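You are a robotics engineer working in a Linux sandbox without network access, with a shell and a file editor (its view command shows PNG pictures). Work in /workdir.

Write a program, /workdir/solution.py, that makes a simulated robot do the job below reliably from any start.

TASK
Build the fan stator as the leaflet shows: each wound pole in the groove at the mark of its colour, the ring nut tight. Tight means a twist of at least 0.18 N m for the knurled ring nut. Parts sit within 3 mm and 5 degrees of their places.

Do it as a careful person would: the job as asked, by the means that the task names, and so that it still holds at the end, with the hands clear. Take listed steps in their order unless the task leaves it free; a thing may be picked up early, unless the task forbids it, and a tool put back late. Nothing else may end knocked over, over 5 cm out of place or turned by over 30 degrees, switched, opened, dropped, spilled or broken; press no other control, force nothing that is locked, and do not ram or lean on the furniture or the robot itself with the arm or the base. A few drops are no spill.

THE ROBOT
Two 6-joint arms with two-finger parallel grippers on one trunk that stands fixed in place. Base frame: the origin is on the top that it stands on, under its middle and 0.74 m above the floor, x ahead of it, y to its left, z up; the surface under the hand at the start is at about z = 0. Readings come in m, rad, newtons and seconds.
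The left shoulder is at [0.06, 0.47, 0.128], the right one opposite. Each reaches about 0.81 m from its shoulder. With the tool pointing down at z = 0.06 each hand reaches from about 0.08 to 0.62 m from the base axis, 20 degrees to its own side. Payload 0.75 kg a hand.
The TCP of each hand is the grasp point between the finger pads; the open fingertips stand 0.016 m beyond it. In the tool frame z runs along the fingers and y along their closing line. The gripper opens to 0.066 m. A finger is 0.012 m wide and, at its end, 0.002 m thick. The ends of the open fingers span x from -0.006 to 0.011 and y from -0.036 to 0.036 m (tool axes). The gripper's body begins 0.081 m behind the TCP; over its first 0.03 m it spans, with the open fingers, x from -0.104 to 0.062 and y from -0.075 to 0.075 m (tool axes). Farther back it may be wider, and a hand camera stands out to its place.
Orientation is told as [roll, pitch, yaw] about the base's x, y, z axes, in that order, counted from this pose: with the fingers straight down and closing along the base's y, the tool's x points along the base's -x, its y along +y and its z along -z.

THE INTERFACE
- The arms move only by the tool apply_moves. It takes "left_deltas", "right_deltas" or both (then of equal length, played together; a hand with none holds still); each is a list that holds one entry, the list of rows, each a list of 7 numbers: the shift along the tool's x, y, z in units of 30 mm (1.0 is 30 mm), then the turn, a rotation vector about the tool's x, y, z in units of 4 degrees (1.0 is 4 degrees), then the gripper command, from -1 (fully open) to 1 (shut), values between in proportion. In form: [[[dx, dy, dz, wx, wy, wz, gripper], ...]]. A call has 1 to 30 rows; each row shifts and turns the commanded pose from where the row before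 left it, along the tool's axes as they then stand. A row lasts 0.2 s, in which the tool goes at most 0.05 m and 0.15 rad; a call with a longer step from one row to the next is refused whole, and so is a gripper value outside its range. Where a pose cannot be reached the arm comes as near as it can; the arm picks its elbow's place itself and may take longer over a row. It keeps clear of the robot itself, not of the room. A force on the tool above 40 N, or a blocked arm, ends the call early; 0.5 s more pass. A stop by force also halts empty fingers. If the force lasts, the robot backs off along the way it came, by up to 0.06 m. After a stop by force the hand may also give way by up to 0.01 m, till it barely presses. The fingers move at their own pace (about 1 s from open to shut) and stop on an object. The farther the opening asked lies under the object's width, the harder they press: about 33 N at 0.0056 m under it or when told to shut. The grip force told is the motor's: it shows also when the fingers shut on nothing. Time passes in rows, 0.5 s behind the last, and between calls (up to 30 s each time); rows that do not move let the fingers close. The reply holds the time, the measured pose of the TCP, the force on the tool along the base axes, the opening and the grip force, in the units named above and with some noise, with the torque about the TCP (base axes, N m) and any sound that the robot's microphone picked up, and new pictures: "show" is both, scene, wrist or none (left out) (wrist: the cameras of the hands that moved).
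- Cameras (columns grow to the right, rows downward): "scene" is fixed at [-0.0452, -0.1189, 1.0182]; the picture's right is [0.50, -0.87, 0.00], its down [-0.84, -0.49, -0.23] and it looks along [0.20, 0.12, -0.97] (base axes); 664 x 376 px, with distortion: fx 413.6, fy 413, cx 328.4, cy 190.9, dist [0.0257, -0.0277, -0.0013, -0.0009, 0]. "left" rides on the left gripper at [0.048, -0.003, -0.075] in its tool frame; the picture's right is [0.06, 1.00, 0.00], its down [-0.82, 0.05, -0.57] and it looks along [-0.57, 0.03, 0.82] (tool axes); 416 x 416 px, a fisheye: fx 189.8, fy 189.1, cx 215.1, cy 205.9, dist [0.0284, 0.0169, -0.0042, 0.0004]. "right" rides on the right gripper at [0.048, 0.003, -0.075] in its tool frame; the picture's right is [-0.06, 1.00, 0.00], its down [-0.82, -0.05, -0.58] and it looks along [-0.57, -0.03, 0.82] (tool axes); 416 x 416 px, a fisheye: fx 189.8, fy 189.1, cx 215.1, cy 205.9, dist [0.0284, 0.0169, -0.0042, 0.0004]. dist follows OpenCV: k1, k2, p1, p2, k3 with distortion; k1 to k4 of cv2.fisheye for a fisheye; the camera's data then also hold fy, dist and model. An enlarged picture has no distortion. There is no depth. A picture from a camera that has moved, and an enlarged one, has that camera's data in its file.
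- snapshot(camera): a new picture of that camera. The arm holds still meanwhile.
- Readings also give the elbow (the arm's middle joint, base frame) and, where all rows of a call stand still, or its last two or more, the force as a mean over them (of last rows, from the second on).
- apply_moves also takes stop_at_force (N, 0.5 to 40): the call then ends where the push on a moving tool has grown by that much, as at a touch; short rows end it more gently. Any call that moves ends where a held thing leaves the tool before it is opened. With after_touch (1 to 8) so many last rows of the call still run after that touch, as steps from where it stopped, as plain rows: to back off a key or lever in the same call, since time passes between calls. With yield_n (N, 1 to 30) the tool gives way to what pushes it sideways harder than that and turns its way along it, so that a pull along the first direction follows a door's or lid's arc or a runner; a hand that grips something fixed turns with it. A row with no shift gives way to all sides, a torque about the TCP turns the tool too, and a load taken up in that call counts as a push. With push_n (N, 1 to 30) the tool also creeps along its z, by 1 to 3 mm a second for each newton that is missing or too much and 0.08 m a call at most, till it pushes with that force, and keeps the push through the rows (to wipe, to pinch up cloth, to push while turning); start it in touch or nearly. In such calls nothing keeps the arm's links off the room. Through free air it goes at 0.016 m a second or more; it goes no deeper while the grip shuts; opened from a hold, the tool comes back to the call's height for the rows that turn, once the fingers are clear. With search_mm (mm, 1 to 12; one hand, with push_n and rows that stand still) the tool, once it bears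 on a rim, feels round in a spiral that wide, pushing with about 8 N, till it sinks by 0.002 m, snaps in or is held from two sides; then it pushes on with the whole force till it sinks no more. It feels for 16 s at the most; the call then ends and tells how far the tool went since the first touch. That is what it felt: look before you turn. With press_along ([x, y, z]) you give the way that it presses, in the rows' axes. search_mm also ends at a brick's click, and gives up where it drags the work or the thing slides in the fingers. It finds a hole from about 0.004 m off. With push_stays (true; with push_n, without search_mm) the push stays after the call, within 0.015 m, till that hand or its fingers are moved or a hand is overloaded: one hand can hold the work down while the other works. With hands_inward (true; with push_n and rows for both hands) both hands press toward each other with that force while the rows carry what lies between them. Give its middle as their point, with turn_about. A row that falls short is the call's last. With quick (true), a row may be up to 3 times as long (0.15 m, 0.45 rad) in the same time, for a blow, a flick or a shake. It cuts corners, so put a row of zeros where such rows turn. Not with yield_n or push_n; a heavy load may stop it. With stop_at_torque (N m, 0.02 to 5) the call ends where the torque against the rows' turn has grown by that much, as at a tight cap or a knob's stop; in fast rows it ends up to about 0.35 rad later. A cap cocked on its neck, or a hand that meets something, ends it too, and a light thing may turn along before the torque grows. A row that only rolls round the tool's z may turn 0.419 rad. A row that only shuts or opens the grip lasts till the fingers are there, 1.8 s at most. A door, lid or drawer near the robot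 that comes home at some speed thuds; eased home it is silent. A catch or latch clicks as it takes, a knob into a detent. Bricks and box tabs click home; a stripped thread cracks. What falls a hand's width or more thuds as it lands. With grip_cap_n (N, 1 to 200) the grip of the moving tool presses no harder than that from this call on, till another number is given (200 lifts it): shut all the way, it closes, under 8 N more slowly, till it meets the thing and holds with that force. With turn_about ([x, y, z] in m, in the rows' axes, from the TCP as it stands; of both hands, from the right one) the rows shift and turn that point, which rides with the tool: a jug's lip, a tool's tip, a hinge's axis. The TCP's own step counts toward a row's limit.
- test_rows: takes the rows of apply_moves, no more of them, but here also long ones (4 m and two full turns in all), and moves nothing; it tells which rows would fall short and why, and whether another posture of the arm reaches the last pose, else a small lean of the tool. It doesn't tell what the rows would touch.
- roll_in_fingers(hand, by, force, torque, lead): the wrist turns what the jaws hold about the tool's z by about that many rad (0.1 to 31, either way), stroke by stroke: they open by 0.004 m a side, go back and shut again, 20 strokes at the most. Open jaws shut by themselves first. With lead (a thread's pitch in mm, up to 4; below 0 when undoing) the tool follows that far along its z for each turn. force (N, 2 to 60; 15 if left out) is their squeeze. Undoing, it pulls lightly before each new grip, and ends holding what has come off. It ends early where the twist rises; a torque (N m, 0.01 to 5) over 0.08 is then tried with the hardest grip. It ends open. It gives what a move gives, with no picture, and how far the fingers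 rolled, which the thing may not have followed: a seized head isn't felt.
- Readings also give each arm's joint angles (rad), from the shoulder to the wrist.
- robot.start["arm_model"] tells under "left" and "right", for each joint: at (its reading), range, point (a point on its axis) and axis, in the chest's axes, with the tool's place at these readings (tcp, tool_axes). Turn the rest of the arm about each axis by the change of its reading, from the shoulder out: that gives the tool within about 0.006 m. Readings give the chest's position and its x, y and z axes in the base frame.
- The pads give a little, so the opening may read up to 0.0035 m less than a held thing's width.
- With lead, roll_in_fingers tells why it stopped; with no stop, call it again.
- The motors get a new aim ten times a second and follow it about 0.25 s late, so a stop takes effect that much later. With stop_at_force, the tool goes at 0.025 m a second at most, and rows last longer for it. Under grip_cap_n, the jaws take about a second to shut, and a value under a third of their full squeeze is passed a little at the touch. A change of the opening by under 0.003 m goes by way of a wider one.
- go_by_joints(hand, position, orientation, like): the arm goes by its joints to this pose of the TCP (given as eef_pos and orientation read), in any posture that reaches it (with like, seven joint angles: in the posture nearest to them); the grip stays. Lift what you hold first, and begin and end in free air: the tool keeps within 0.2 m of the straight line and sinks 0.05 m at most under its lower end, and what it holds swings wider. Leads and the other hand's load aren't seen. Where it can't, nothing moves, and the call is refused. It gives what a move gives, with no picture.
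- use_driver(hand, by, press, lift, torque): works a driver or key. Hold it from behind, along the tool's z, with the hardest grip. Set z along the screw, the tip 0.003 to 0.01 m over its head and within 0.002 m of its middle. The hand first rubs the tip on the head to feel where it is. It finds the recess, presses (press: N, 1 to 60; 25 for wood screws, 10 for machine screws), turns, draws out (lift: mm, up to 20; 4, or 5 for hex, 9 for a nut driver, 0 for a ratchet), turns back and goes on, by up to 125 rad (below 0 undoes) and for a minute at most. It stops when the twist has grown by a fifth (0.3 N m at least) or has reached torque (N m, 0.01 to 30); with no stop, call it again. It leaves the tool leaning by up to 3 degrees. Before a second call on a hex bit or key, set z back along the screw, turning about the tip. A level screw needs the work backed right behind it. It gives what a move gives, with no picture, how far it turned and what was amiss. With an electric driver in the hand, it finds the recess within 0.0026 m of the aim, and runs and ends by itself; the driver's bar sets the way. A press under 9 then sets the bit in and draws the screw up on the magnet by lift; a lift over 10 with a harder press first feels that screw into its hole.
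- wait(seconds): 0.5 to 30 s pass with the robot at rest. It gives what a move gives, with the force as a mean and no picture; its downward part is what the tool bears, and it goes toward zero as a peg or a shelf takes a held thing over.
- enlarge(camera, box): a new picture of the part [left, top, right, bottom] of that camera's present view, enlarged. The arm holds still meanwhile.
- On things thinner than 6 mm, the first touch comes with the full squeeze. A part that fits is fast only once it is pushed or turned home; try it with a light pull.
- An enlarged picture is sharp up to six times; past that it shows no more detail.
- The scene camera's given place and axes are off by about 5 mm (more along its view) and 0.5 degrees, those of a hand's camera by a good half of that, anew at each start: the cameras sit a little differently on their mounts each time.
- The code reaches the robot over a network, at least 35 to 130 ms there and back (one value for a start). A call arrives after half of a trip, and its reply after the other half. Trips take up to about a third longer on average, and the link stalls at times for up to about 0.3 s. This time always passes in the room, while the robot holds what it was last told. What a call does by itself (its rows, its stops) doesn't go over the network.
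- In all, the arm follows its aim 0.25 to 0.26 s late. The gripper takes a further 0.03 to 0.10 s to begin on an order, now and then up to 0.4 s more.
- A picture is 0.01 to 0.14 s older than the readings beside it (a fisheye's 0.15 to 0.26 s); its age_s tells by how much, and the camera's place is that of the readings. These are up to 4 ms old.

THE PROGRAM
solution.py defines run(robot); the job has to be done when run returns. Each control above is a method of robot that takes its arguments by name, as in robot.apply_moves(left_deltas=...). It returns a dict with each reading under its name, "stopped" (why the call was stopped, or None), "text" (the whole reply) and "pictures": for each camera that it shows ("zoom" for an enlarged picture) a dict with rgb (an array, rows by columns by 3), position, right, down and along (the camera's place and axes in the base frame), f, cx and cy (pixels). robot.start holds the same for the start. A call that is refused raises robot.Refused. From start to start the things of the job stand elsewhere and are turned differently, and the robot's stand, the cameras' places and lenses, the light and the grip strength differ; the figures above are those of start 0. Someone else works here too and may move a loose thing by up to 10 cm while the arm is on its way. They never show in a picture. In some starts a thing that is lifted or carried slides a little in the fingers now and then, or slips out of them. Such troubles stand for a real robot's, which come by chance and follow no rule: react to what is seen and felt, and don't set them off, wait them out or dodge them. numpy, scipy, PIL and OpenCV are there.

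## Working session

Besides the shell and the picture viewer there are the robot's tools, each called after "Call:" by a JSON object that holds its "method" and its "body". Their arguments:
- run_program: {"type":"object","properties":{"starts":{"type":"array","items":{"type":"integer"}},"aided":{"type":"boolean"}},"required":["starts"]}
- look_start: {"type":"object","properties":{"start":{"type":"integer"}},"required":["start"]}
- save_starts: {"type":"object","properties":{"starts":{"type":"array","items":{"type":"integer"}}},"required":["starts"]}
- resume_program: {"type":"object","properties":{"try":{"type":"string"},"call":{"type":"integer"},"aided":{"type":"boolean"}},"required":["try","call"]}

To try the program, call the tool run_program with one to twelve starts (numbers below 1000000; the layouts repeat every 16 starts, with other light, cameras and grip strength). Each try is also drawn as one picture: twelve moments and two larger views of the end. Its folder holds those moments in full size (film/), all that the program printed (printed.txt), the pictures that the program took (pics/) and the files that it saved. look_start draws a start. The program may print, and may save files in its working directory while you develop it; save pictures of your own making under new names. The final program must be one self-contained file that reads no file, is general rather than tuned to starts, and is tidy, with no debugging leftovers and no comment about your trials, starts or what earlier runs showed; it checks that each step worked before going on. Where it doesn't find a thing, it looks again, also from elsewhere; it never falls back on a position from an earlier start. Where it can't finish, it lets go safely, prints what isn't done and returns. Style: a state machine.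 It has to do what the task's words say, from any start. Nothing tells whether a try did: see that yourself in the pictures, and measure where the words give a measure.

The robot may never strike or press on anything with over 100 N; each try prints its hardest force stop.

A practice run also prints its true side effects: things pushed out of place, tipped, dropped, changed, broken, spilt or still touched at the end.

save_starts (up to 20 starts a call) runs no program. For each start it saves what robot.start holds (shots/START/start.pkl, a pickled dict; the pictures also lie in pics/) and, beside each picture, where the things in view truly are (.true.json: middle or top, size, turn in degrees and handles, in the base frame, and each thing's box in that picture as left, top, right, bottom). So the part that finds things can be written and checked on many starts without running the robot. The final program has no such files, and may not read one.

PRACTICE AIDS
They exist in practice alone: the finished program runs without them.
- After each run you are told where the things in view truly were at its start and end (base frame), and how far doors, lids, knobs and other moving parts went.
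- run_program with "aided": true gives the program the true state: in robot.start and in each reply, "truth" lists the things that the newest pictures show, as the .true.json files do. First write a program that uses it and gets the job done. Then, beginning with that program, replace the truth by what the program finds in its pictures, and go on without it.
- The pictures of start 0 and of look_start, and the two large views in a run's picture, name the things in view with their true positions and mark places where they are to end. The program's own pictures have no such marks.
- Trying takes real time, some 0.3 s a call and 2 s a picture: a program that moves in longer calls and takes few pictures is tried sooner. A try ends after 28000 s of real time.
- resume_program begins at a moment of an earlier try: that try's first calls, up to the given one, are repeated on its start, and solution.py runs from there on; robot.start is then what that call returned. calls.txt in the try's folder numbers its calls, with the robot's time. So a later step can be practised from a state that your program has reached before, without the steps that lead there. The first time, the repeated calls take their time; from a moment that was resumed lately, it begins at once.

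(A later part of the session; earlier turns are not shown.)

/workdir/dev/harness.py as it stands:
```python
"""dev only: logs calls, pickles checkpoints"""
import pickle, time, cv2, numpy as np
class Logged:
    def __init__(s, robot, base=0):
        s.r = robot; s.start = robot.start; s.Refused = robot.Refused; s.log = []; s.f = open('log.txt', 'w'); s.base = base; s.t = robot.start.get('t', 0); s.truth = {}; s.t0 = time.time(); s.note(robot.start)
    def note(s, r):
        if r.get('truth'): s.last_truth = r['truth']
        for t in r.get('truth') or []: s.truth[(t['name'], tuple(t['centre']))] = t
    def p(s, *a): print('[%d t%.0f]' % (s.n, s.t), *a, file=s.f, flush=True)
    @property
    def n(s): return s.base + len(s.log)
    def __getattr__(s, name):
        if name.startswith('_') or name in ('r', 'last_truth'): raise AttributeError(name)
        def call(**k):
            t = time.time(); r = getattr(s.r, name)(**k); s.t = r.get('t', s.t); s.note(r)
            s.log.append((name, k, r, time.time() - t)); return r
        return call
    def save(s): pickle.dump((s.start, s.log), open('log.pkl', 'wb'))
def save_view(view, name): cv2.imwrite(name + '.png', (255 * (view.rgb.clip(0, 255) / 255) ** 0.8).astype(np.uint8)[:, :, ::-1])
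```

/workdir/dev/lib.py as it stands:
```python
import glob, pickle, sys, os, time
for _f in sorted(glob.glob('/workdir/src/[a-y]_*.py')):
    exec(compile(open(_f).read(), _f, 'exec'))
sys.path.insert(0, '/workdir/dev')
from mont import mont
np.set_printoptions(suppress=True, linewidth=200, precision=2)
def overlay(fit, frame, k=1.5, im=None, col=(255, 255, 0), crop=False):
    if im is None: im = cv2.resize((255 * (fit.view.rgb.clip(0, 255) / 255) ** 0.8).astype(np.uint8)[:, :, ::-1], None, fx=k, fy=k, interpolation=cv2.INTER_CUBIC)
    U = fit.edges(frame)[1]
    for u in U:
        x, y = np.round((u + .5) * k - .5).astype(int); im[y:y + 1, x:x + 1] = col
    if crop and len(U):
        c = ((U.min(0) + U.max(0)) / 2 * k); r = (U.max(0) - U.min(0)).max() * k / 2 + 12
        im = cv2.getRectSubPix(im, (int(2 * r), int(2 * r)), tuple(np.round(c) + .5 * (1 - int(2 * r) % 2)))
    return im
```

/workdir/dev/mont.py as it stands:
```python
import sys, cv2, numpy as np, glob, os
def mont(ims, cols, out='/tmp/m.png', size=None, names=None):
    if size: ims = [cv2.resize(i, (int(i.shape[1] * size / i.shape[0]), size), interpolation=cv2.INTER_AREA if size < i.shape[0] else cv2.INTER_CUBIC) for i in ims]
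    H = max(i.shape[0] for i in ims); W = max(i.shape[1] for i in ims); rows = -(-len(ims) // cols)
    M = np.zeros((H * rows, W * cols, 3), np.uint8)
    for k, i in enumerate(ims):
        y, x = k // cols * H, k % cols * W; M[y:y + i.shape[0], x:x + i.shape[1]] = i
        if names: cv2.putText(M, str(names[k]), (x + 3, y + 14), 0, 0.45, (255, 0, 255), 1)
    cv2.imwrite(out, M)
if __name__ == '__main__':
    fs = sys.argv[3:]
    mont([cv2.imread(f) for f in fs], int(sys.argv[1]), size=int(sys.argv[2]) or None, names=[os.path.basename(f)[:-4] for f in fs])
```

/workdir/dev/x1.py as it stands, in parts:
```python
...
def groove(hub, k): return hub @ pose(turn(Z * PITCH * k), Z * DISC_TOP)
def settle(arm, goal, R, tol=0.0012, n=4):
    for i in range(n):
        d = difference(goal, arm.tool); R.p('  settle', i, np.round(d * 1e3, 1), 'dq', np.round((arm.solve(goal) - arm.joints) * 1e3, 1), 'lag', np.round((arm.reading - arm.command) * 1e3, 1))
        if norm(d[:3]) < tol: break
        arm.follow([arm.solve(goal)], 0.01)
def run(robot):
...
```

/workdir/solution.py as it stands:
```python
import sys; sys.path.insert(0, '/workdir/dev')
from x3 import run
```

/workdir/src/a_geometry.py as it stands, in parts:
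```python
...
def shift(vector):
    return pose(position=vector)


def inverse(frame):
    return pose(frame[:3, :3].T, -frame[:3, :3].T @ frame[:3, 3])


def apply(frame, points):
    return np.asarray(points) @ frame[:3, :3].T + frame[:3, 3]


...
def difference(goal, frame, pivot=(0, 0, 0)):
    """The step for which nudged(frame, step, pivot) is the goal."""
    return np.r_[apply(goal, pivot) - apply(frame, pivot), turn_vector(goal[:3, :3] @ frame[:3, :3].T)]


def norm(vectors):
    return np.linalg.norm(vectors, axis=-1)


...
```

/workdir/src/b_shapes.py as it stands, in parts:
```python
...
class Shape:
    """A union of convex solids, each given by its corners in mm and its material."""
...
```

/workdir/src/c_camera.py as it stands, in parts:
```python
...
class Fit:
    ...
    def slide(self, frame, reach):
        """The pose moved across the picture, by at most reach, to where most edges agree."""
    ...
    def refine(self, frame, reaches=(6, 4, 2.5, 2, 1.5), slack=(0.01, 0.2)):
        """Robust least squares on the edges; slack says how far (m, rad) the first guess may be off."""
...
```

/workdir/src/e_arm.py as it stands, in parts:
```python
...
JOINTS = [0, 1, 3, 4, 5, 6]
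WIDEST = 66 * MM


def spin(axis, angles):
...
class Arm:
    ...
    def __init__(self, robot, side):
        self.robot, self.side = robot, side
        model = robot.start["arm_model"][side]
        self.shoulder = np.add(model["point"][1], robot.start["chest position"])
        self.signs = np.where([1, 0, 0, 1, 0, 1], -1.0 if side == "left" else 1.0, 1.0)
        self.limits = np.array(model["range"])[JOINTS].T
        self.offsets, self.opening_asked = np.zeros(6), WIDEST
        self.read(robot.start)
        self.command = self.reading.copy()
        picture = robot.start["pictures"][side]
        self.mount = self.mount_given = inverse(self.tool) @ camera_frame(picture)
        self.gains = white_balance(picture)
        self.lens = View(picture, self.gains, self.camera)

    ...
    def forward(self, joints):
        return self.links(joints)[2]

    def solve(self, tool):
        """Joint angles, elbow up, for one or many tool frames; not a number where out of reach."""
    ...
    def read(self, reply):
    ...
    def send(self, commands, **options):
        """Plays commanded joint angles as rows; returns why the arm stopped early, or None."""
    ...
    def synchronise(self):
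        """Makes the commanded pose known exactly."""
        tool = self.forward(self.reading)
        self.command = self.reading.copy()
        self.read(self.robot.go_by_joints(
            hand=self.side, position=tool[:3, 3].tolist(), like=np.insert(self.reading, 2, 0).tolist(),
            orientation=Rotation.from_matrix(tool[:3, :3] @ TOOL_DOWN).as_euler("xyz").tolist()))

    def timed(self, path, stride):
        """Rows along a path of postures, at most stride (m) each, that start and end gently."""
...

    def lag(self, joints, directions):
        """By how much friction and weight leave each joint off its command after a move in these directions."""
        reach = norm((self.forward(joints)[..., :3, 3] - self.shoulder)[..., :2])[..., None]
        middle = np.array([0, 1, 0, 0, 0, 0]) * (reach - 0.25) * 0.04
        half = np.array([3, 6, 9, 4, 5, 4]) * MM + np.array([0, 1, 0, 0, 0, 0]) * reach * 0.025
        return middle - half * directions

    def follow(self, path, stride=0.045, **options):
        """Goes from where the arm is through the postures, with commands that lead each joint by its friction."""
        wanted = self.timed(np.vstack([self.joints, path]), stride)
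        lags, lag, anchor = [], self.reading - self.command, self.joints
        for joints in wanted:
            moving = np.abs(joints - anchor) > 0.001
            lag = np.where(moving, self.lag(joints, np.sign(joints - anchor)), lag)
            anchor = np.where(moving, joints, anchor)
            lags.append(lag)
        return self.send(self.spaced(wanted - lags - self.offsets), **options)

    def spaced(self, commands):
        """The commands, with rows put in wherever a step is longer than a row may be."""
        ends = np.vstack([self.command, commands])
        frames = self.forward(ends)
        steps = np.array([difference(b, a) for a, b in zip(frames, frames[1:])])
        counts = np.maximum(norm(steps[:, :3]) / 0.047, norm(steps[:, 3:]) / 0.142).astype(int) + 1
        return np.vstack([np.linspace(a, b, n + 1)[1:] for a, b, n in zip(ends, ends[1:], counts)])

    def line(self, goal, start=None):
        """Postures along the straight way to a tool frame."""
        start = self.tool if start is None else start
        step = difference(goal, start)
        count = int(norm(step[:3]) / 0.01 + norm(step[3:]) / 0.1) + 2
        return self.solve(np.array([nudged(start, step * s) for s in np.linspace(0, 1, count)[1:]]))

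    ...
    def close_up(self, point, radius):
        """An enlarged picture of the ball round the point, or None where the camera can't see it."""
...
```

View /tmp/m.png

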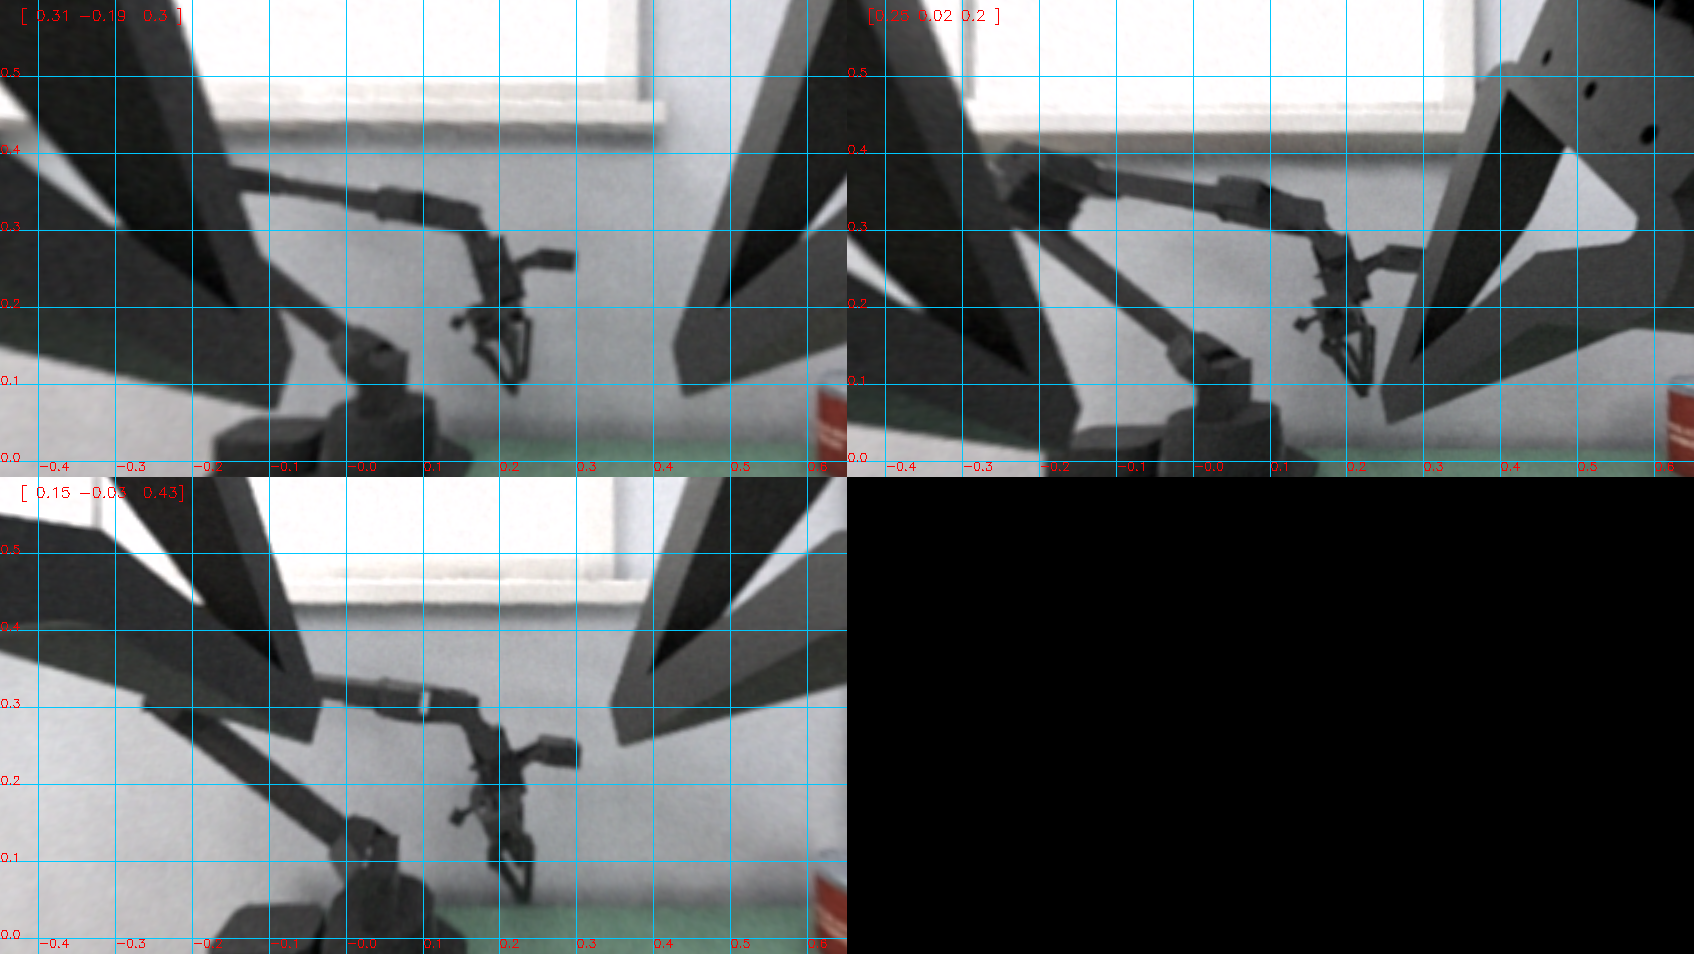

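```bash
cd /workdir; cat > dev/x4.py <<'E'
from lib import *
from harness import *
def run(robot):
    R = Logged(robot)
    try:
        a = Arm(R, 'left'); a.synchronise()
        def go(q, n):
            s = a.send(a.spaced(np.linspace(a.command, q, n + 1)[1:])); lean = [l for l in a.told.split('\n') if 'leant' in l]
            R.p(np.round(q[:3], 3), np.round(a.reading[:3], 3), np.round((a.reading - a.command)[:3] * 1e3), (s or '')[:40], lean); return s or lean
        Q = lambda j1, j2: np.array([j1, j2, 1.75 - j2, 0, 1.39, 1.57])
        go(Q(0, -.75), 12)
        for j1 in (.04, 0, -.04, -.08, -.12):
            go(Q(j1, -.62), 3)
            for j2 in np.arange(-.56, .1, .03):
                if go(Q(j1, j2), 2) or a.reading[1] < j2 - .03: break
            go(Q(j1, -.62), 6)
    finally:
        R.save()
E
sed -i 's/from x3/from x4/' solution.py
```

```text
(no output)
```

Call:
{"method": "run_program", "body": {"starts": [13], "aided": true}}

```text
start 13: the program ran to its end; ended at 50 s after 41 calls; force stops 1, the hardest at 40 N; side effects: none; picture: runs/012_start13/film.png
truly, at the start (base frame, m): red wound pole middle [0.345, 0.172, 0.031], turned -105.0 degrees; yellow wound pole middle [0.195, 0.26, 0.031], turned -30.0 degrees; blue wound pole middle [0.271, -0.336, 0.031], turned -6.0 degrees; red wound pole middle [0.176, 0.079, 0.012], turned -65.0 degrees; yellow wound pole middle [0.1, -0.325, 0.023], turned -131.0 degrees; blue wound pole middle [0.3, 0.315, 0.023], turned 124.0 degrees; red wound pole middle [0.201, -0.231, 0.031], turned 54.0 degrees; yellow wound pole middle [0.344, 0.102, 0.031], turned -84.0 degrees; blue wound pole middle [0.121, 0.141, 0.023], turned -129.0 degrees; connection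 ring middle [0.327, -0.243, 0.013], turned -19.0 degrees; knurled ring nut middle [0.355, -0.396, 0.012], turned 92.0 degrees; pole board middle [0.288, 0.179, 0.004], turned -83.0 degrees; ring board middle [0.28, -0.298, 0.004], turned -84.0 degrees; varnish tin middle [0.64, 0.47, 0.06], turned -78.0 degrees; grease tin middle [0.66, -0.56, 0.03], turned -78.0 degrees; flux tin middle [0.59, -0.64, 0.018], turned -78.0 degrees
truly, at the end (base frame, m): red wound pole middle [0.345, 0.172, 0.031], turned -105.0 degrees; yellow wound pole middle [0.195, 0.26, 0.031], turned -30.0 degrees; blue wound pole middle [0.271, -0.336, 0.031], turned -6.0 degrees; red wound pole middle [0.176, 0.079, 0.012], turned -65.0 degrees; yellow wound pole middle [0.1, -0.325, 0.023], turned -131.0 degrees; blue wound pole middle [0.3, 0.315, 0.023], turned 124.0 degrees; red wound pole middle [0.201, -0.231, 0.031], turned 54.0 degrees; yellow wound pole middle [0.344, 0.102, 0.031], turned -84.0 degrees; blue wound pole middle [0.121, 0.141, 0.023], turned -129.0 degrees; connection ring middle [0.327, -0.243, 0.013], turned -19.0 degrees; knurled ring nut middle [0.355, -0.396, 0.012], turned 92.0 degrees; ring board middle [0.28, -0.298, 0.004], turned -84.0 degrees; pole board middle [0.288, 0.179, 0.004], turned -83.0 degrees; varnish tin middle [0.64, 0.47, 0.06], turned -78.0 degrees; grease tin middle [0.66, -0.56, 0.03], turned -78.0 degrees; flux tin middle [0.59, -0.64, 0.018], turned -78.0 degrees
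```

```bash
cd /workdir/runs/012_start13; cut -d']' -f2- log.txt
```

```text
 [ 0.   -0.75  2.5 ] [ 0.01 -0.76  2.51] [ 8. -5. 13.]  []
 [ 0.04 -0.62  2.37] [ 0.04 -0.63  2.38] [ 2. -8. 12.]  []
 [ 0.04 -0.56  2.31] [ 0.04 -0.56  2.32] [ 0. -2. 14.]  []
 [ 0.04 -0.53  2.28] [ 0.05 -0.53  2.3 ] [ 8.  0. 16.]  []
 [ 0.04 -0.5   2.25] [ 0.05 -0.5   2.26] [ 6.  2. 13.]  []
 [ 0.04 -0.47  2.22] [ 0.04 -0.47  2.23] [ 5. -3. 15.]  []
 [ 0.04 -0.44  2.19] [ 0.04 -0.47  2.21] [  0. -28.  17.]  ['the left upper arm leant on something, up to 16 N']
 [ 0.04 -0.62  2.37] [ 0.03 -0.6   2.37] [-6. 17. -5.]  ['the left upper arm leant on something, up to 16 N']
 [ 0.   -0.62  2.37] [ 0.01 -0.61  2.37] [ 8. 14.  0.]  []
 [ 0.   -0.56  2.31] [ 0.01 -0.56  2.33] [ 5. -4. 17.]  []
 [ 0.   -0.53  2.28] [ 0.   -0.53  2.29] [ 4. -1. 12.]  []
 [ 0.   -0.5   2.25] [ 0.   -0.51  2.26] [ 2. -6. 14.]  []
 [ 0.   -0.47  2.22] [ 0.   -0.48  2.23] [ 0. -6. 15.]  []
 [ 0.   -0.44  2.19] [-0.   -0.45  2.21] [-1. -5. 15.]  []
 [ 0.   -0.41  2.16] [-0.01 -0.43  2.18] [ -7. -16.  17.]  ['the left upper arm leant on something, up to 12 N']
 [ 0.   -0.62  2.37] [ 0.   -0.6   2.37] [ 1. 17.  0.]  ['the left upper arm leant on something, up to 15 N']
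 [-0.04 -0.62  2.37] [-0.04 -0.61  2.37] [-3. 12.  4.]  []
 [-0.04 -0.56  2.31] [-0.04 -0.56  2.33] [ 1. -4. 15.]  []
 [-0.04 -0.53  2.28] [-0.04 -0.53  2.3 ] [ 2. -4. 17.]  []
 [-0.04 -0.5   2.25] [-0.04 -0.5   2.27] [-0. -4. 19.]  []
 [-0.04 -0.47  2.22] [-0.04 -0.47  2.23] [-1. -2. 14.]  []
 [-0.04 -0.44  2.19] [-0.04 -0.44  2.2 ] [-2. -2. 13.]  []
 [-0.04 -0.41  2.16] [-0.04 -0.41  2.17] [-3.  2. 15.]  []
 [-0.04 -0.38  2.13] [-0.04 -0.39  2.14] [ -5. -10.  11.]  ['the left upper arm leant on something, up to 11 N']
 [-0.04 -0.62  2.37] [-0.04 -0.6   2.37] [ 1. 23. -1.]  ['the left upper arm leant on something, up to 12 N']
 [-0.08 -0.62  2.37] [-0.08 -0.6   2.37] [ 3. 19.  3.]  []
 [-0.08 -0.56  2.31] [-0.08 -0.56  2.33] [ 4. -5. 21.]  []
 [-0.08 -0.53  2.28] [-0.07 -0.54  2.3 ] [ 6. -8. 23.]  []
 [-0.08 -0.5   2.25] [-0.07 -0.51  2.27] [  9. -11.  24.]  []
 [-0.08 -0.47  2.22] [-0.07 -0.48  2.24] [ 11. -10.  20.]  []
 [-0.08 -0.44  2.19] [-0.07 -0.45  2.21] [ 14. -12.  21.]  []
 [-0.08 -0.41  2.16] [-0.07 -0.42  2.18] [ 15. -13.  22.]  []
 [-0.08 -0.38  2.13] [-0.06 -0.39  2.15] [ 18. -12.  20.]  []
 [-0.08 -0.35  2.1 ] [-0.06 -0.37  2.13] [ 18. -24.  27.]  ['the left upper arm leant on something, up to 21 N']
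 [-0.08 -0.62  2.37] [-0.06 -0.38  2.13] [0. 0. 0.] stopped in row 3 (left hand): the arm wa ['the left upper arm leant on something, up to 37 N']
 [-0.12 -0.62  2.37] [-0.09 -0.6   2.35] [ 31.  18. -24.]  []
 [-0.12 -0.56  2.31] [-0.1  -0.57  2.32] [25. -8. 10.]  []
 [-0.12 -0.53  2.28] [-0.1  -0.54  2.3 ] [ 25. -11.  19.]  []
 [-0.12 -0.5   2.25] [-0.09 -0.52  2.28] [0. 0. 0.] stopped in row 2 (left hand): the force  []
 [-0.12 -0.62  2.37] [-0.09 -0.62  2.36] [ 28.   1. -10.]  []
```

```bash
cd /workdir
python3 - <<'E'
s=open('src/e_arm.py').read()
a=s.index("    def lag(self"); b=s.index("    def spaced(self")
s=s[:a]+'''    def lag(self, joints, directions):
        """By how much weight and friction leave each joint off its command after a move in these directions."""
        reach = norm((self.forward(joints)[:3, 3] - self.shoulder)[:2])
        return SAG * (reach + 0.05) - FRICTION * directions + self.bias

    def follow(self, path, stride=0.045, **options):
        """Goes from where the arm is through the postures, with commands that lead each joint by its friction."""
        wanted = self.timed(np.vstack([self.joints, path]), stride)
        lag, anchor, directions = self.reading - self.command, self.joints, np.zeros(6)
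        commands = []
        for joints in wanted:
            moving = np.abs(joints - anchor) > 0.002
            directions = np.where(moving, np.sign(joints - anchor), directions)
            anchor = np.where(moving, joints, anchor)
            commands.append(joints - self.offsets - np.where(directions, self.lag(joints, directions), lag))
        stopped = self.send(self.spaced(np.array(commands)), **options)
        if not stopped and not options:
            self.bias += np.where(directions, 0.5 * np.clip(self.joints - wanted[-1], -0.01, 0.01), 0)
        return stopped

    def land(self, goal):
        """Comes to a nearby posture with a small run-up of every joint, so that friction acts alike each time."""
        jacobian_up = np.array([1, 1, -1, 1, 1, 1])
        final = goal - self.offsets - self.lag(goal, jacobian_up)
        run_up = jacobian_up * (2 * FRICTION + 0.01)
        stopped = self.send(self.spaced(np.array([final - run_up * share for share in (1, 1, 0.6, 0.35, 0.2, 0.1, 0.05, 0)])))
        self.bias += 0.7 * np.clip(self.joints - goal, -0.015, 0.015)
        return stopped

'''+s[b:]
s=s.replace("WIDEST = 66 * MM\n","WIDEST = 66 * MM\nSAG, FRICTION = np.array([0, 0.042, 0.022, 0, 0, 0]), np.array([0.003, 0.016, 0.009, 0.003, 0.005, 0.003])\n")
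s=s.replace("self.offsets, self.opening_asked = np.zeros(6), WIDEST","self.offsets, self.bias, self.opening_asked = np.zeros(6), np.zeros(6), WIDEST")
open('src/e_arm.py','w').write(s)
s=open('dev/x1.py').read()
s=s.replace("        arm.follow([arm.solve(goal)], 0.01)","        arm.land(arm.solve(goal))")
s=s.replace("46 * MM","47 * MM")
open('dev/x1.py','w').write(s)
E
sed -i 's/from x4/from x1/' solution.py
```

```text
(no output)
```

Call:
{"method": "run_program", "body": {"starts": [6], "aided": true}}

```text
start 6: the program ran to its end; ended at 64 s after 38 calls; force stops 0; side effects: poles pole is still touched; picture: runs/013_start6/film.png
truly, at the start (base frame, m): red wound pole middle [0.348, 0.205, 0.031], turned 26.0 degrees; yellow wound pole middle [0.231, 0.294, 0.031], turned 125.0 degrees; blue wound pole middle [0.276, -0.26, 0.031], turned 74.0 degrees; red wound pole middle [0.161, 0.085, 0.023], turned -86.0 degrees; yellow wound pole middle [0.163, -0.271, 0.023], turned -85.0 degrees; blue wound pole middle [0.406, 0.267, 0.023], turned 24.0 degrees; red wound pole middle [0.215, -0.138, 0.031], turned 171.0 degrees; yellow wound pole middle [0.292, 0.109, 0.031], turned -51.0 degrees; blue wound pole middle [0.231, 0.205, 0.031], turned -179.0 degrees; connection ring middle [0.317, -0.149, 0.013], turned -144.0 degrees; knurled ring nut middle [0.355, -0.255, 0.015], turned 41.0 degrees; stator hub stand middle [0.27, -0.01, 0.034], turned -90.0 degrees; stator leaflet middle [0.5, -0.01, 0.133], turned -90.0 degrees; ring board middle [0.281, -0.222, 0.004], turned -75.0 degrees; pole board middle [0.27, 0.205, 0.004], turned -90.0 degrees
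truly, at the end (base frame, m): red wound pole middle [0.23, -0.011, 0.071], turned 180.0 degrees; yellow wound pole middle [0.231, 0.294, 0.031], turned 125.0 degrees; blue wound pole middle [0.276, -0.26, 0.031], turned 74.0 degrees; red wound pole middle [0.161, 0.085, 0.023], turned -86.0 degrees; yellow wound pole middle [0.163, -0.271, 0.023], turned -85.0 degrees; blue wound pole middle [0.406, 0.267, 0.023], turned 24.0 degrees; red wound pole middle [0.215, -0.138, 0.031], turned 171.0 degrees; yellow wound pole middle [0.292, 0.109, 0.031], turned -51.0 degrees; blue wound pole middle [0.231, 0.205, 0.031], turned -179.0 degrees; connection ring middle [0.317, -0.149, 0.013], turned -144.0 degrees; knurled ring nut middle [0.355, -0.255, 0.015], turned 41.0 degrees; stator hub stand middle [0.27, -0.01, 0.034], turned -90.0 degrees; ring board middle [0.281, -0.222, 0.004], turned -75.0 degrees; pole board middle [0.27, 0.205, 0.004], turned -90.0 degrees; stator leaflet middle [0.5, -0.01, 0.133], turned -90.0 degrees; flux tin middle [0.59, -0.59, 0.018], turned -78.0 degrees
```

```bash
cd /workdir/runs/013_start6; grep -E "err|settle|grip|held|saved" log.txt; python3 ../../dev/mont.py 3 520 before.png gripped.png lifted_fit.png over.png over_wide.png over_all.png
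```

```text
[6 t10] err [-3.6 -1.2 -3.6  0.   0.   1.8]
[8 t13] err [-0.1  2.7 -0.3  5.7  1.2  3.4]
[10 t16] err [-0.  -0.  -0.7  0.2  3.3  3.2]
[13 t24] err [ 1.3 -2.8  4.4 -9.2 -8.6 -6.9]
[15 t27] err [-0.9  0.4  3.3 -3.2 -1.6  1.4]
[20 t37]   settle 0 [ 1.4 -0.5 -2.3  3.2  4.4 -2.7] dq [-1.6 10.2 -6.   0.6  1.3 -4.6] lag [ 4.6 -5.9  4.1  4.3  3.5  0.7]
[21 t39]   settle 1 [ 0.7  0.3 -0.2 -2.6  2.3  4.3] dq [-3.5  1.2 -1.   3.7 -0.2 -0.5] lag [ 1.3 -2.  20.1 -5.1 -5.7 -1.1]
[23 t41]   settle 0 [-1.8  1.3 -0.3 -0.9 -0.9 -5.1] dq [ 0.5 -6.5 10.9  0.1 -5.7 -4.7] lag [ 5.7  4.9 -9.1 -4.1 10.   9.4]
[24 t43]   settle 1 [ 0.2  0.7  0.   2.2 -2.4 -1.1] dq [ 0.  -1.   1.4 -3.7 -0.7  0.7] lag [-0.1  2.7 13.4 -0.4 -2.2  0.4]
[26 t44] grip 0.0111 32.7
[29 t46] held 0.39909434 [ -0.7  -0.2  -1.1 -16.4   3.5   2. ]
[31 t54]   settle 0 [ 1.4  0.3  0.5  0.8 -3.5  2.5] dq [-1.4 -0.1 -1.7 -3.6  1.4  1.7] lag [-0.9  6.9  3.2  0.3  1.3 -1.8]
[32 t57]   settle 1 [-1.2  0.4 -1.8  0.4  2.5  1.5] dq [ 1.1 -1.   7.8  2.3 -5.5  2.3] lag [-2.6  7.9 12.6 -3.8 -2.5 -3.2]
[33 t59]   settle 2 [ 0.6  0.2  1.8 -2.4  0.2 -0.4] dq [-1.7 -3.  -0.7  0.9  1.5 -2.3] lag [-0.7 10.6 15.6 -4.  -5.7 -0.2]
[34 t61]   settle 3 [-0.3 -0.7 -1.2  0.6  0.5 -0.5] dq [ 0.9  3.4 -1.9  0.3 -0.8  0.4] lag [-2.1  6.3 17.4 -4.  -4.5 -1.3]
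[38 t63] saved
```

View /tmp/m.png

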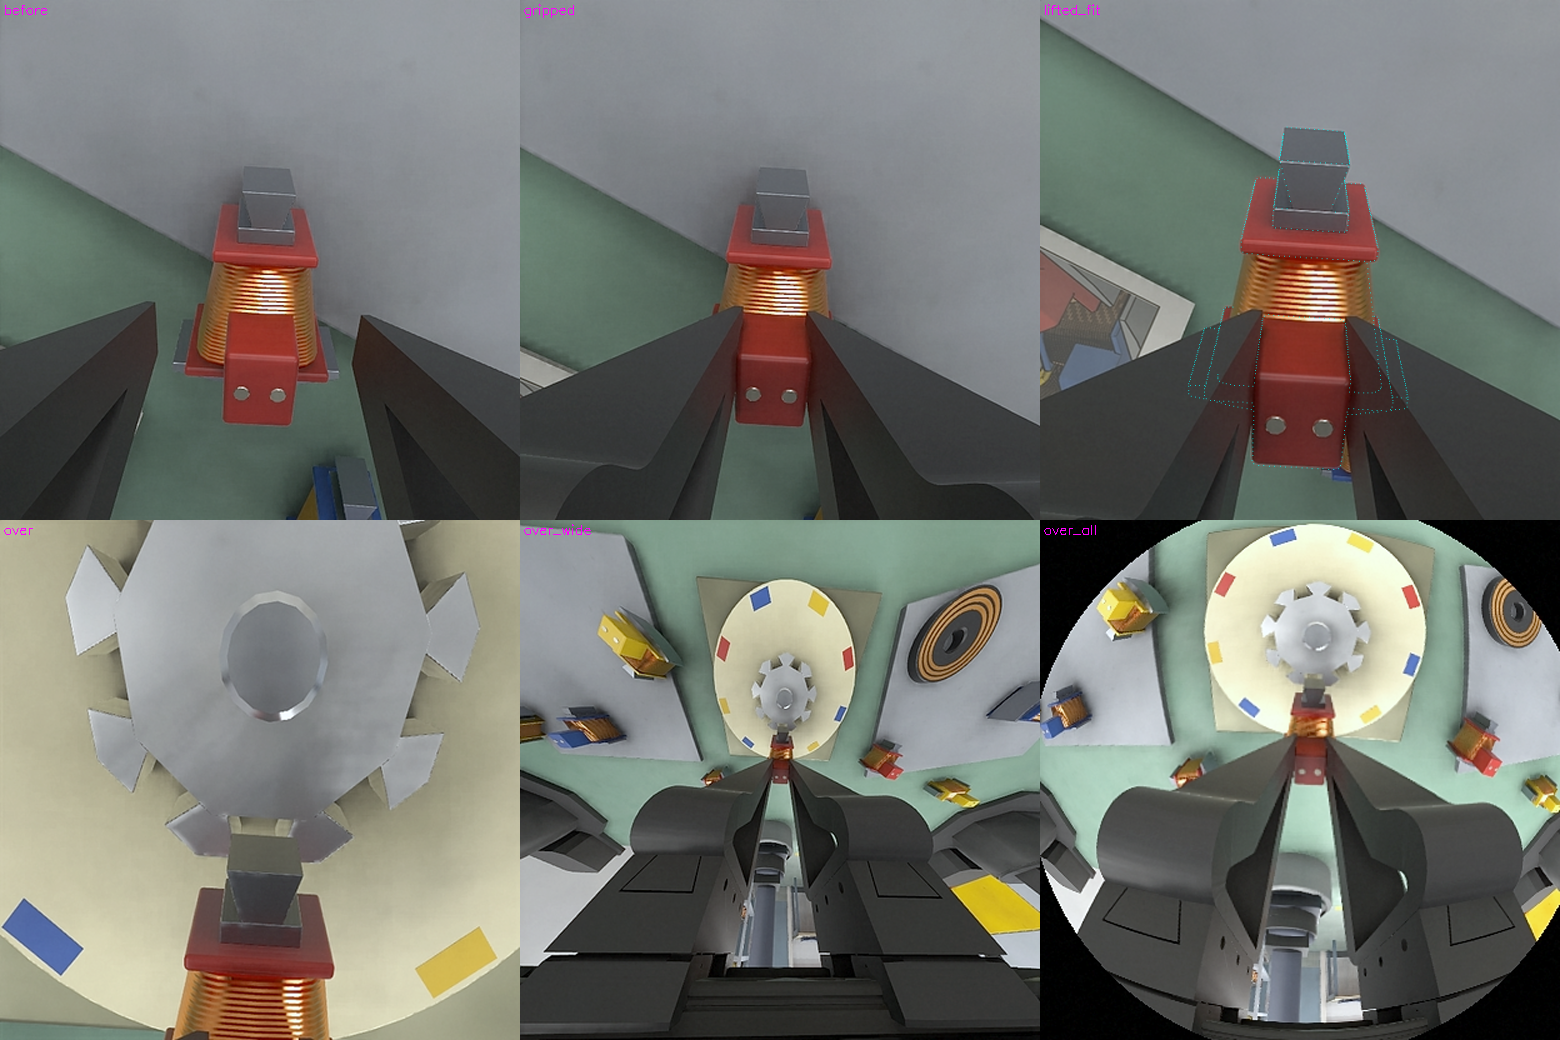

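```bash
cd /workdir; cat > dev/x5.py <<'E'
from lib import *
from harness import *
from x1 import groove
TIP = np.array([23, 0, 5]) * MM
def fingers(arm):
    o = arm.opening / 2 / MM
    F = Shape([(np.array([(x, s * (o + y), z) for x, y, z in [(-6, 0, 16.5), (6.5, 0, 16.5), (-6, 2.5, 16.5), (6.5, 2.5, 16.5), (-10, 0, -40), (22, 0, -40), (-10, 28, -40), (22, 28, -40)]]), BLACK) for s in (1, -1)], 50)
    return F, inverse(arm.mount)
def measure(R, a, cal, held, k, name):
    v = a.close_up(apply(a.tool @ held, [.024, 0, .02]), 0.036); fs = fingers(a)
    F = Fit(v, POLE, RED, [fs]); f = F.refine(F.slide(inverse(a.mount) @ held, .003), (8, 6, 4, 3, 2, 2))
    H = Fit(v, HUB, RED, [fs, (POLE, f)]); h = H.refine(H.slide(inverse(v.frame) @ cal.hub, .004), (6, 4, 3, 2, 2), (.003, .01))
    rel = inverse(groove(h, k)) @ f; d = difference(rel, np.eye(4), TIP)
    R.p(name, 'q %.2f %.2f' % (F.quality, H.quality), 'rel', np.round(d[:3] * 1e3, 2), np.round(d[3:] / DEG, 1), 'slip', np.round(difference(a.mount @ f, held, TIP) * 1e3, 1), 'F', a.force)
    cv2.imwrite(name + '.png', overlay(H, h, im=overlay(F, f), col=(255, 0, 255)))
    return a.mount @ f, v.frame @ h
def load(robot):
    n, arms, cal, held = pickle.load(open('/workdir/dev/state_x1.pkl', 'rb')); R = Logged(robot, n)
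    for x in arms: x.robot = R
    return R, arms[0], cal, held
def run(robot):
    R, a, cal, held = load(robot)
    try:
        h2, hub = measure(R, a, cal, held, 0, 'a')
        goal = groove(hub, 0) @ shift([.0005, .0015, .023]) @ inverse(h2)
        a.follow(a.line(goal), .004); measure(R, a, cal, held, 0, 'b')
        r = R.apply_moves(left_deltas=[[[0] * 6 + [1]] * 3], push_n=6, search_mm=3); a.read(r); R.p(r['text'].split('chest axes')[1]); measure(R, a, cal, held, 0, 'c')
    finally:
        R.save()
E
sed -i 's/from x1/from x5/' solution.py; tail -5 runs/013_start6/calls.txt
```

```text
34 61.1 s apply_moves
35 63.2 s apply_moves
36 63.3 s enlarge
37 63.4 s enlarge
38 63.5 s snapshot
```

Call:
{"method": "resume_program", "body": {"try": "013_start6", "call": 38}}

```text
start 6: the program ran to its end; ended at 84 s after 5 calls; force stops 0; side effects: poles pole is still touched; picture: runs/014_start6/film.png
truly, at the start (base frame, m): red wound pole middle [0.348, 0.205, 0.031], turned 26.0 degrees; yellow wound pole middle [0.231, 0.294, 0.031], turned 125.0 degrees; blue wound pole middle [0.276, -0.26, 0.031], turned 74.0 degrees; red wound pole middle [0.161, 0.085, 0.023], turned -86.0 degrees; yellow wound pole middle [0.163, -0.271, 0.023], turned -85.0 degrees; blue wound pole middle [0.406, 0.267, 0.023], turned 24.0 degrees; red wound pole middle [0.215, -0.138, 0.031], turned 171.0 degrees; yellow wound pole middle [0.292, 0.109, 0.031], turned -51.0 degrees; blue wound pole middle [0.231, 0.205, 0.031], turned -179.0 degrees; connection ring middle [0.317, -0.149, 0.013], turned -144.0 degrees; knurled ring nut middle [0.355, -0.255, 0.015], turned 41.0 degrees; stator hub stand middle [0.27, -0.01, 0.034], turned -90.0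 degrees; stator leaflet middle [0.5, -0.01, 0.133], turned -90.0 degrees; ring board middle [0.281, -0.222, 0.004], turned -75.0 degrees; pole board middle [0.27, 0.205, 0.004], turned -90.0 degrees
truly, at the end (base frame, m): red wound pole middle [0.23, -0.01, 0.04], turned -179.0 degrees; yellow wound pole middle [0.231, 0.294, 0.031], turned 125.0 degrees; blue wound pole middle [0.276, -0.26, 0.031], turned 74.0 degrees; red wound pole middle [0.161, 0.085, 0.023], turned -86.0 degrees; yellow wound pole middle [0.163, -0.271, 0.023], turned -85.0 degrees; blue wound pole middle [0.406, 0.267, 0.023], turned 24.0 degrees; red wound pole middle [0.215, -0.138, 0.031], turned 171.0 degrees; yellow wound pole middle [0.292, 0.109, 0.031], turned -51.0 degrees; blue wound pole middle [0.231, 0.205, 0.031], turned -179.0 degrees; connection ring middle [0.317, -0.149, 0.013], turned -144.0 degrees; knurled ring nut middle [0.355, -0.255, 0.015], turned 41.0 degrees; stator hub stand middle [0.27, -0.01, 0.034], turned -90.0 degrees; ring board middle [0.281, -0.222, 0.004], turned -75.0 degrees; pole board middle [0.27, 0.205, 0.004], turned -90.0 degrees; stator leaflet middle [0.5, -0.01, 0.133], turned -90.0 degrees; flux tin middle [0.59, -0.59, 0.018], turned -78.0 degrees
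```

```bash
cd /workdir/runs/014_start6; cat log.txt; python3 ../../dev/mont.py 3 600 a.png b.png c.png
```

```text
[39 t64] a q 0.42 0.77 rel [-0.07  0.53 31.33] [0.  1.  0.1] slip [ 0.1 -0.2 -0.6  4.4 12.3 -3.2] F [-1.8  4.4 -2.1]
[41 t65] b q 0.43 0.72 rel [ 0.31  1.   23.54] [ 0.3 -0.  -0.1] slip [ 0.1 -0.1 -1.  -1.2 12.5 -0.6] F [-0.2 -0.7  0.1]
[42 t84] : [[1.0, 0.0, 0.0001], [0.0, 1.0, 0.0], [-0.0001, 0.0, 1.0]]
[43 t84] c q 0.30 0.65 rel [0.97 0.48 0.33] [ 0.4 -3.4  1.8] slip [ -0.9  -0.3  -0.6   2.3 -38.7 -13.7] F [0.56 0.44 6.2 ]
```

View /tmp/m.png

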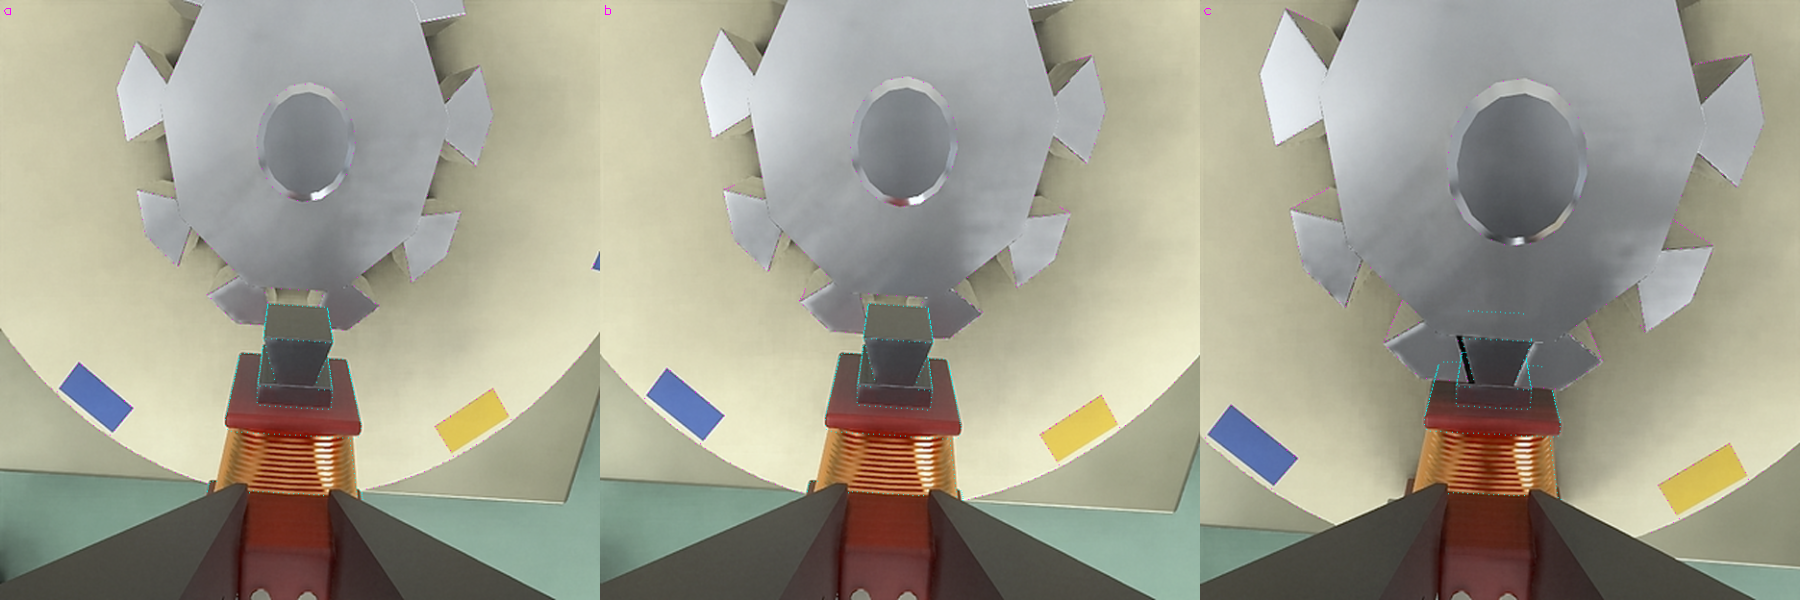

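```bash
cd /workdir; python3 - <<'E'
import pickle
s,l=pickle.load(open('/workdir/runs/014_start6/log.pkl','rb'))
print([ (k,v) for k,v in l[3][2].items() if k not in ('text','pictures') and not k.startswith('right')]); print(l[3][2]['text'][-900:], l[3][3])
E
cat > dev/x6.py <<'E'
from x5 import *
def extra(r): return [l for l in r['text'].split('\n') if not l.startswith(('t:', 'left_', 'right_', 'chest', 'left joints', 'right joints'))]
def run(robot):
    R, a, cal, held = load(robot); rng = np.random.default_rng(2)
    try:
        for i in range(12):
            h2, hub = measure(R, a, cal, held, 0, f'{i}a'); held = h2
            off = np.r_[rng.uniform(-1, 1, 2) * (1.0 if i < 4 else 1.8), 22.5] * MM
            goal = groove(hub, 0) @ shift(off) @ inverse(h2)
            a.follow(a.line(goal), .004); measure(R, a, cal, held, 0, f'{i}b')
            r = R.apply_moves(left_deltas=[[[0] * 6 + [1]] * 3], push_n=(6, 3, 10)[i % 3], search_mm=3); a.read(r); R.p(extra(r)); measure(R, a, cal, held, 0, f'{i}c')
            a.synchronise()
            s = a.follow(a.line(shift(Z * (groove(hub, 0) @ shift(Z * .031) @ inverse(h2) - a.tool)[2, 3]) @ a.tool), .005); R.p('pull', s, a.opening, a.force)
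            if a.opening < .005: break
    finally:
        R.save()
E
sed -i 's/from x5/from x6/' solution.py
```

```text
[('stopped', None), ('t', 83.9), ('left_eef_pos', [0.2269, -0.0046, 0.0654]), ('left_orientation', [-0.037, -0.033, -3.06]), ('left_wrist_force', [0.1, -3.4, 11.4]), ('left_mean force', [0.56, 0.44, 6.2]), ('left_wrist_torque', [0.03, -0.04, -0.02]), ('left_opening', 0.0111), ('left_grip_force', 33.1), ('left_joint angles', [1.223, 0.613, 0.0, 1.21, 0.021, 1.363, -1.841]), ('left_elbow', [0.135, 0.262, 0.339]), ("left joints allow a turn about the tool's z of", [1.222, -4.887]), ('the left tool went since the first touch', [-0.0002, -0.0005, -0.0002]), ('chest position', [-0.0001, 0.0, 0.1281]), ('chest axes', [[1.0, 0.0, 0.0001], [0.0, 1.0, 0.0], [-0.0001, 0.0, 1.0]])]
6, 0.0654]
left_orientation: [-0.037, -0.033, -3.06]
left_wrist_force: [0.1, -3.4, 11.4]
left_mean force: [0.56, 0.44, 6.2]
left_wrist_torque: [0.03, -0.04, -0.02]
left_opening: 0.0111
left_grip_force: 33.1
left_joint angles: [1.223, 0.613, 0.0, 1.21, 0.021, 1.363, -1.841]
left_elbow: [0.135, 0.262, 0.339]
right_eef_pos: [0.3629, -0.4201, 0.1988]
right_orientation: [0.002, -0.005, -0.004]
right_wrist_force: [0.2, 0.1, 0.3]
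right_mean force: [-0.15, 0.01, 0.05]
right_wrist_torque: [0.01, -0.03, -0.06]
right_opening: 0.0659
right_grip_force: 0.0
right_joint angles: [0.162, -0.169, 0.0, 1.859, 0.002, 1.447, 0.164]
right_elbow: [0.0677, -0.4691, 0.434]
left joints allow a turn about the tool's z of: [1.222, -4.887]
the left tool went since the first touch: [-0.0002, -0.0005, -0.0002]
chest position: [-0.0001, 0.0, 0.1281]
chest axes: [[1.0, 0.0, 0.0001], [0.0, 1.0, 0.0], [-0.0001, 0.0, 1.0]] 14.0503249168396
```

Call:
{"method": "resume_program", "body": {"try": "013_start6", "call": 38}}

```text
start 6: the program ran to its end; ended at 262 s after 84 calls; force stops 0; side effects: poles pole is still touched; picture: runs/015_start6/film.png
truly, at the start (base frame, m): red wound pole middle [0.348, 0.205, 0.031], turned 26.0 degrees; yellow wound pole middle [0.231, 0.294, 0.031], turned 125.0 degrees; blue wound pole middle [0.276, -0.26, 0.031], turned 74.0 degrees; red wound pole middle [0.161, 0.085, 0.023], turned -86.0 degrees; yellow wound pole middle [0.163, -0.271, 0.023], turned -85.0 degrees; blue wound pole middle [0.406, 0.267, 0.023], turned 24.0 degrees; red wound pole middle [0.215, -0.138, 0.031], turned 171.0 degrees; yellow wound pole middle [0.292, 0.109, 0.031], turned -51.0 degrees; blue wound pole middle [0.231, 0.205, 0.031], turned -179.0 degrees; connection ring middle [0.317, -0.149, 0.013], turned -144.0 degrees; knurled ring nut middle [0.355, -0.255, 0.015], turned 41.0 degrees; stator hub stand middle [0.27, -0.01, 0.034], turned -90.0 degrees; stator leaflet middle [0.5, -0.01, 0.133], turned -90.0 degrees; ring board middle [0.281, -0.222, 0.004], turned -75.0 degrees; pole board middle [0.27, 0.205, 0.004], turned -90.0 degrees
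truly, at the end (base frame, m): red wound pole middle [0.229, -0.009, 0.07], turned -179.0 degrees; yellow wound pole middle [0.231, 0.294, 0.031], turned 125.0 degrees; blue wound pole middle [0.276, -0.26, 0.031], turned 74.0 degrees; red wound pole middle [0.161, 0.085, 0.023], turned -86.0 degrees; yellow wound pole middle [0.163, -0.271, 0.023], turned -85.0 degrees; blue wound pole middle [0.406, 0.267, 0.023], turned 24.0 degrees; red wound pole middle [0.215, -0.138, 0.031], turned 171.0 degrees; yellow wound pole middle [0.292, 0.109, 0.031], turned -51.0 degrees; blue wound pole middle [0.231, 0.205, 0.031], turned -179.0 degrees; connection ring middle [0.317, -0.149, 0.013], turned -144.0 degrees; knurled ring nut middle [0.355, -0.255, 0.015], turned 41.0 degrees; stator hub stand middle [0.27, -0.01, 0.034], turned -90.0 degrees; pole board middle [0.27, 0.205, 0.004], turned -90.0 degrees; ring board middle [0.281, -0.222, 0.004], turned -75.0 degrees; stator leaflet middle [0.5, -0.01, 0.133], turned -90.0 degrees; flux tin middle [0.59, -0.59, 0.018], turned -78.0 degrees
```

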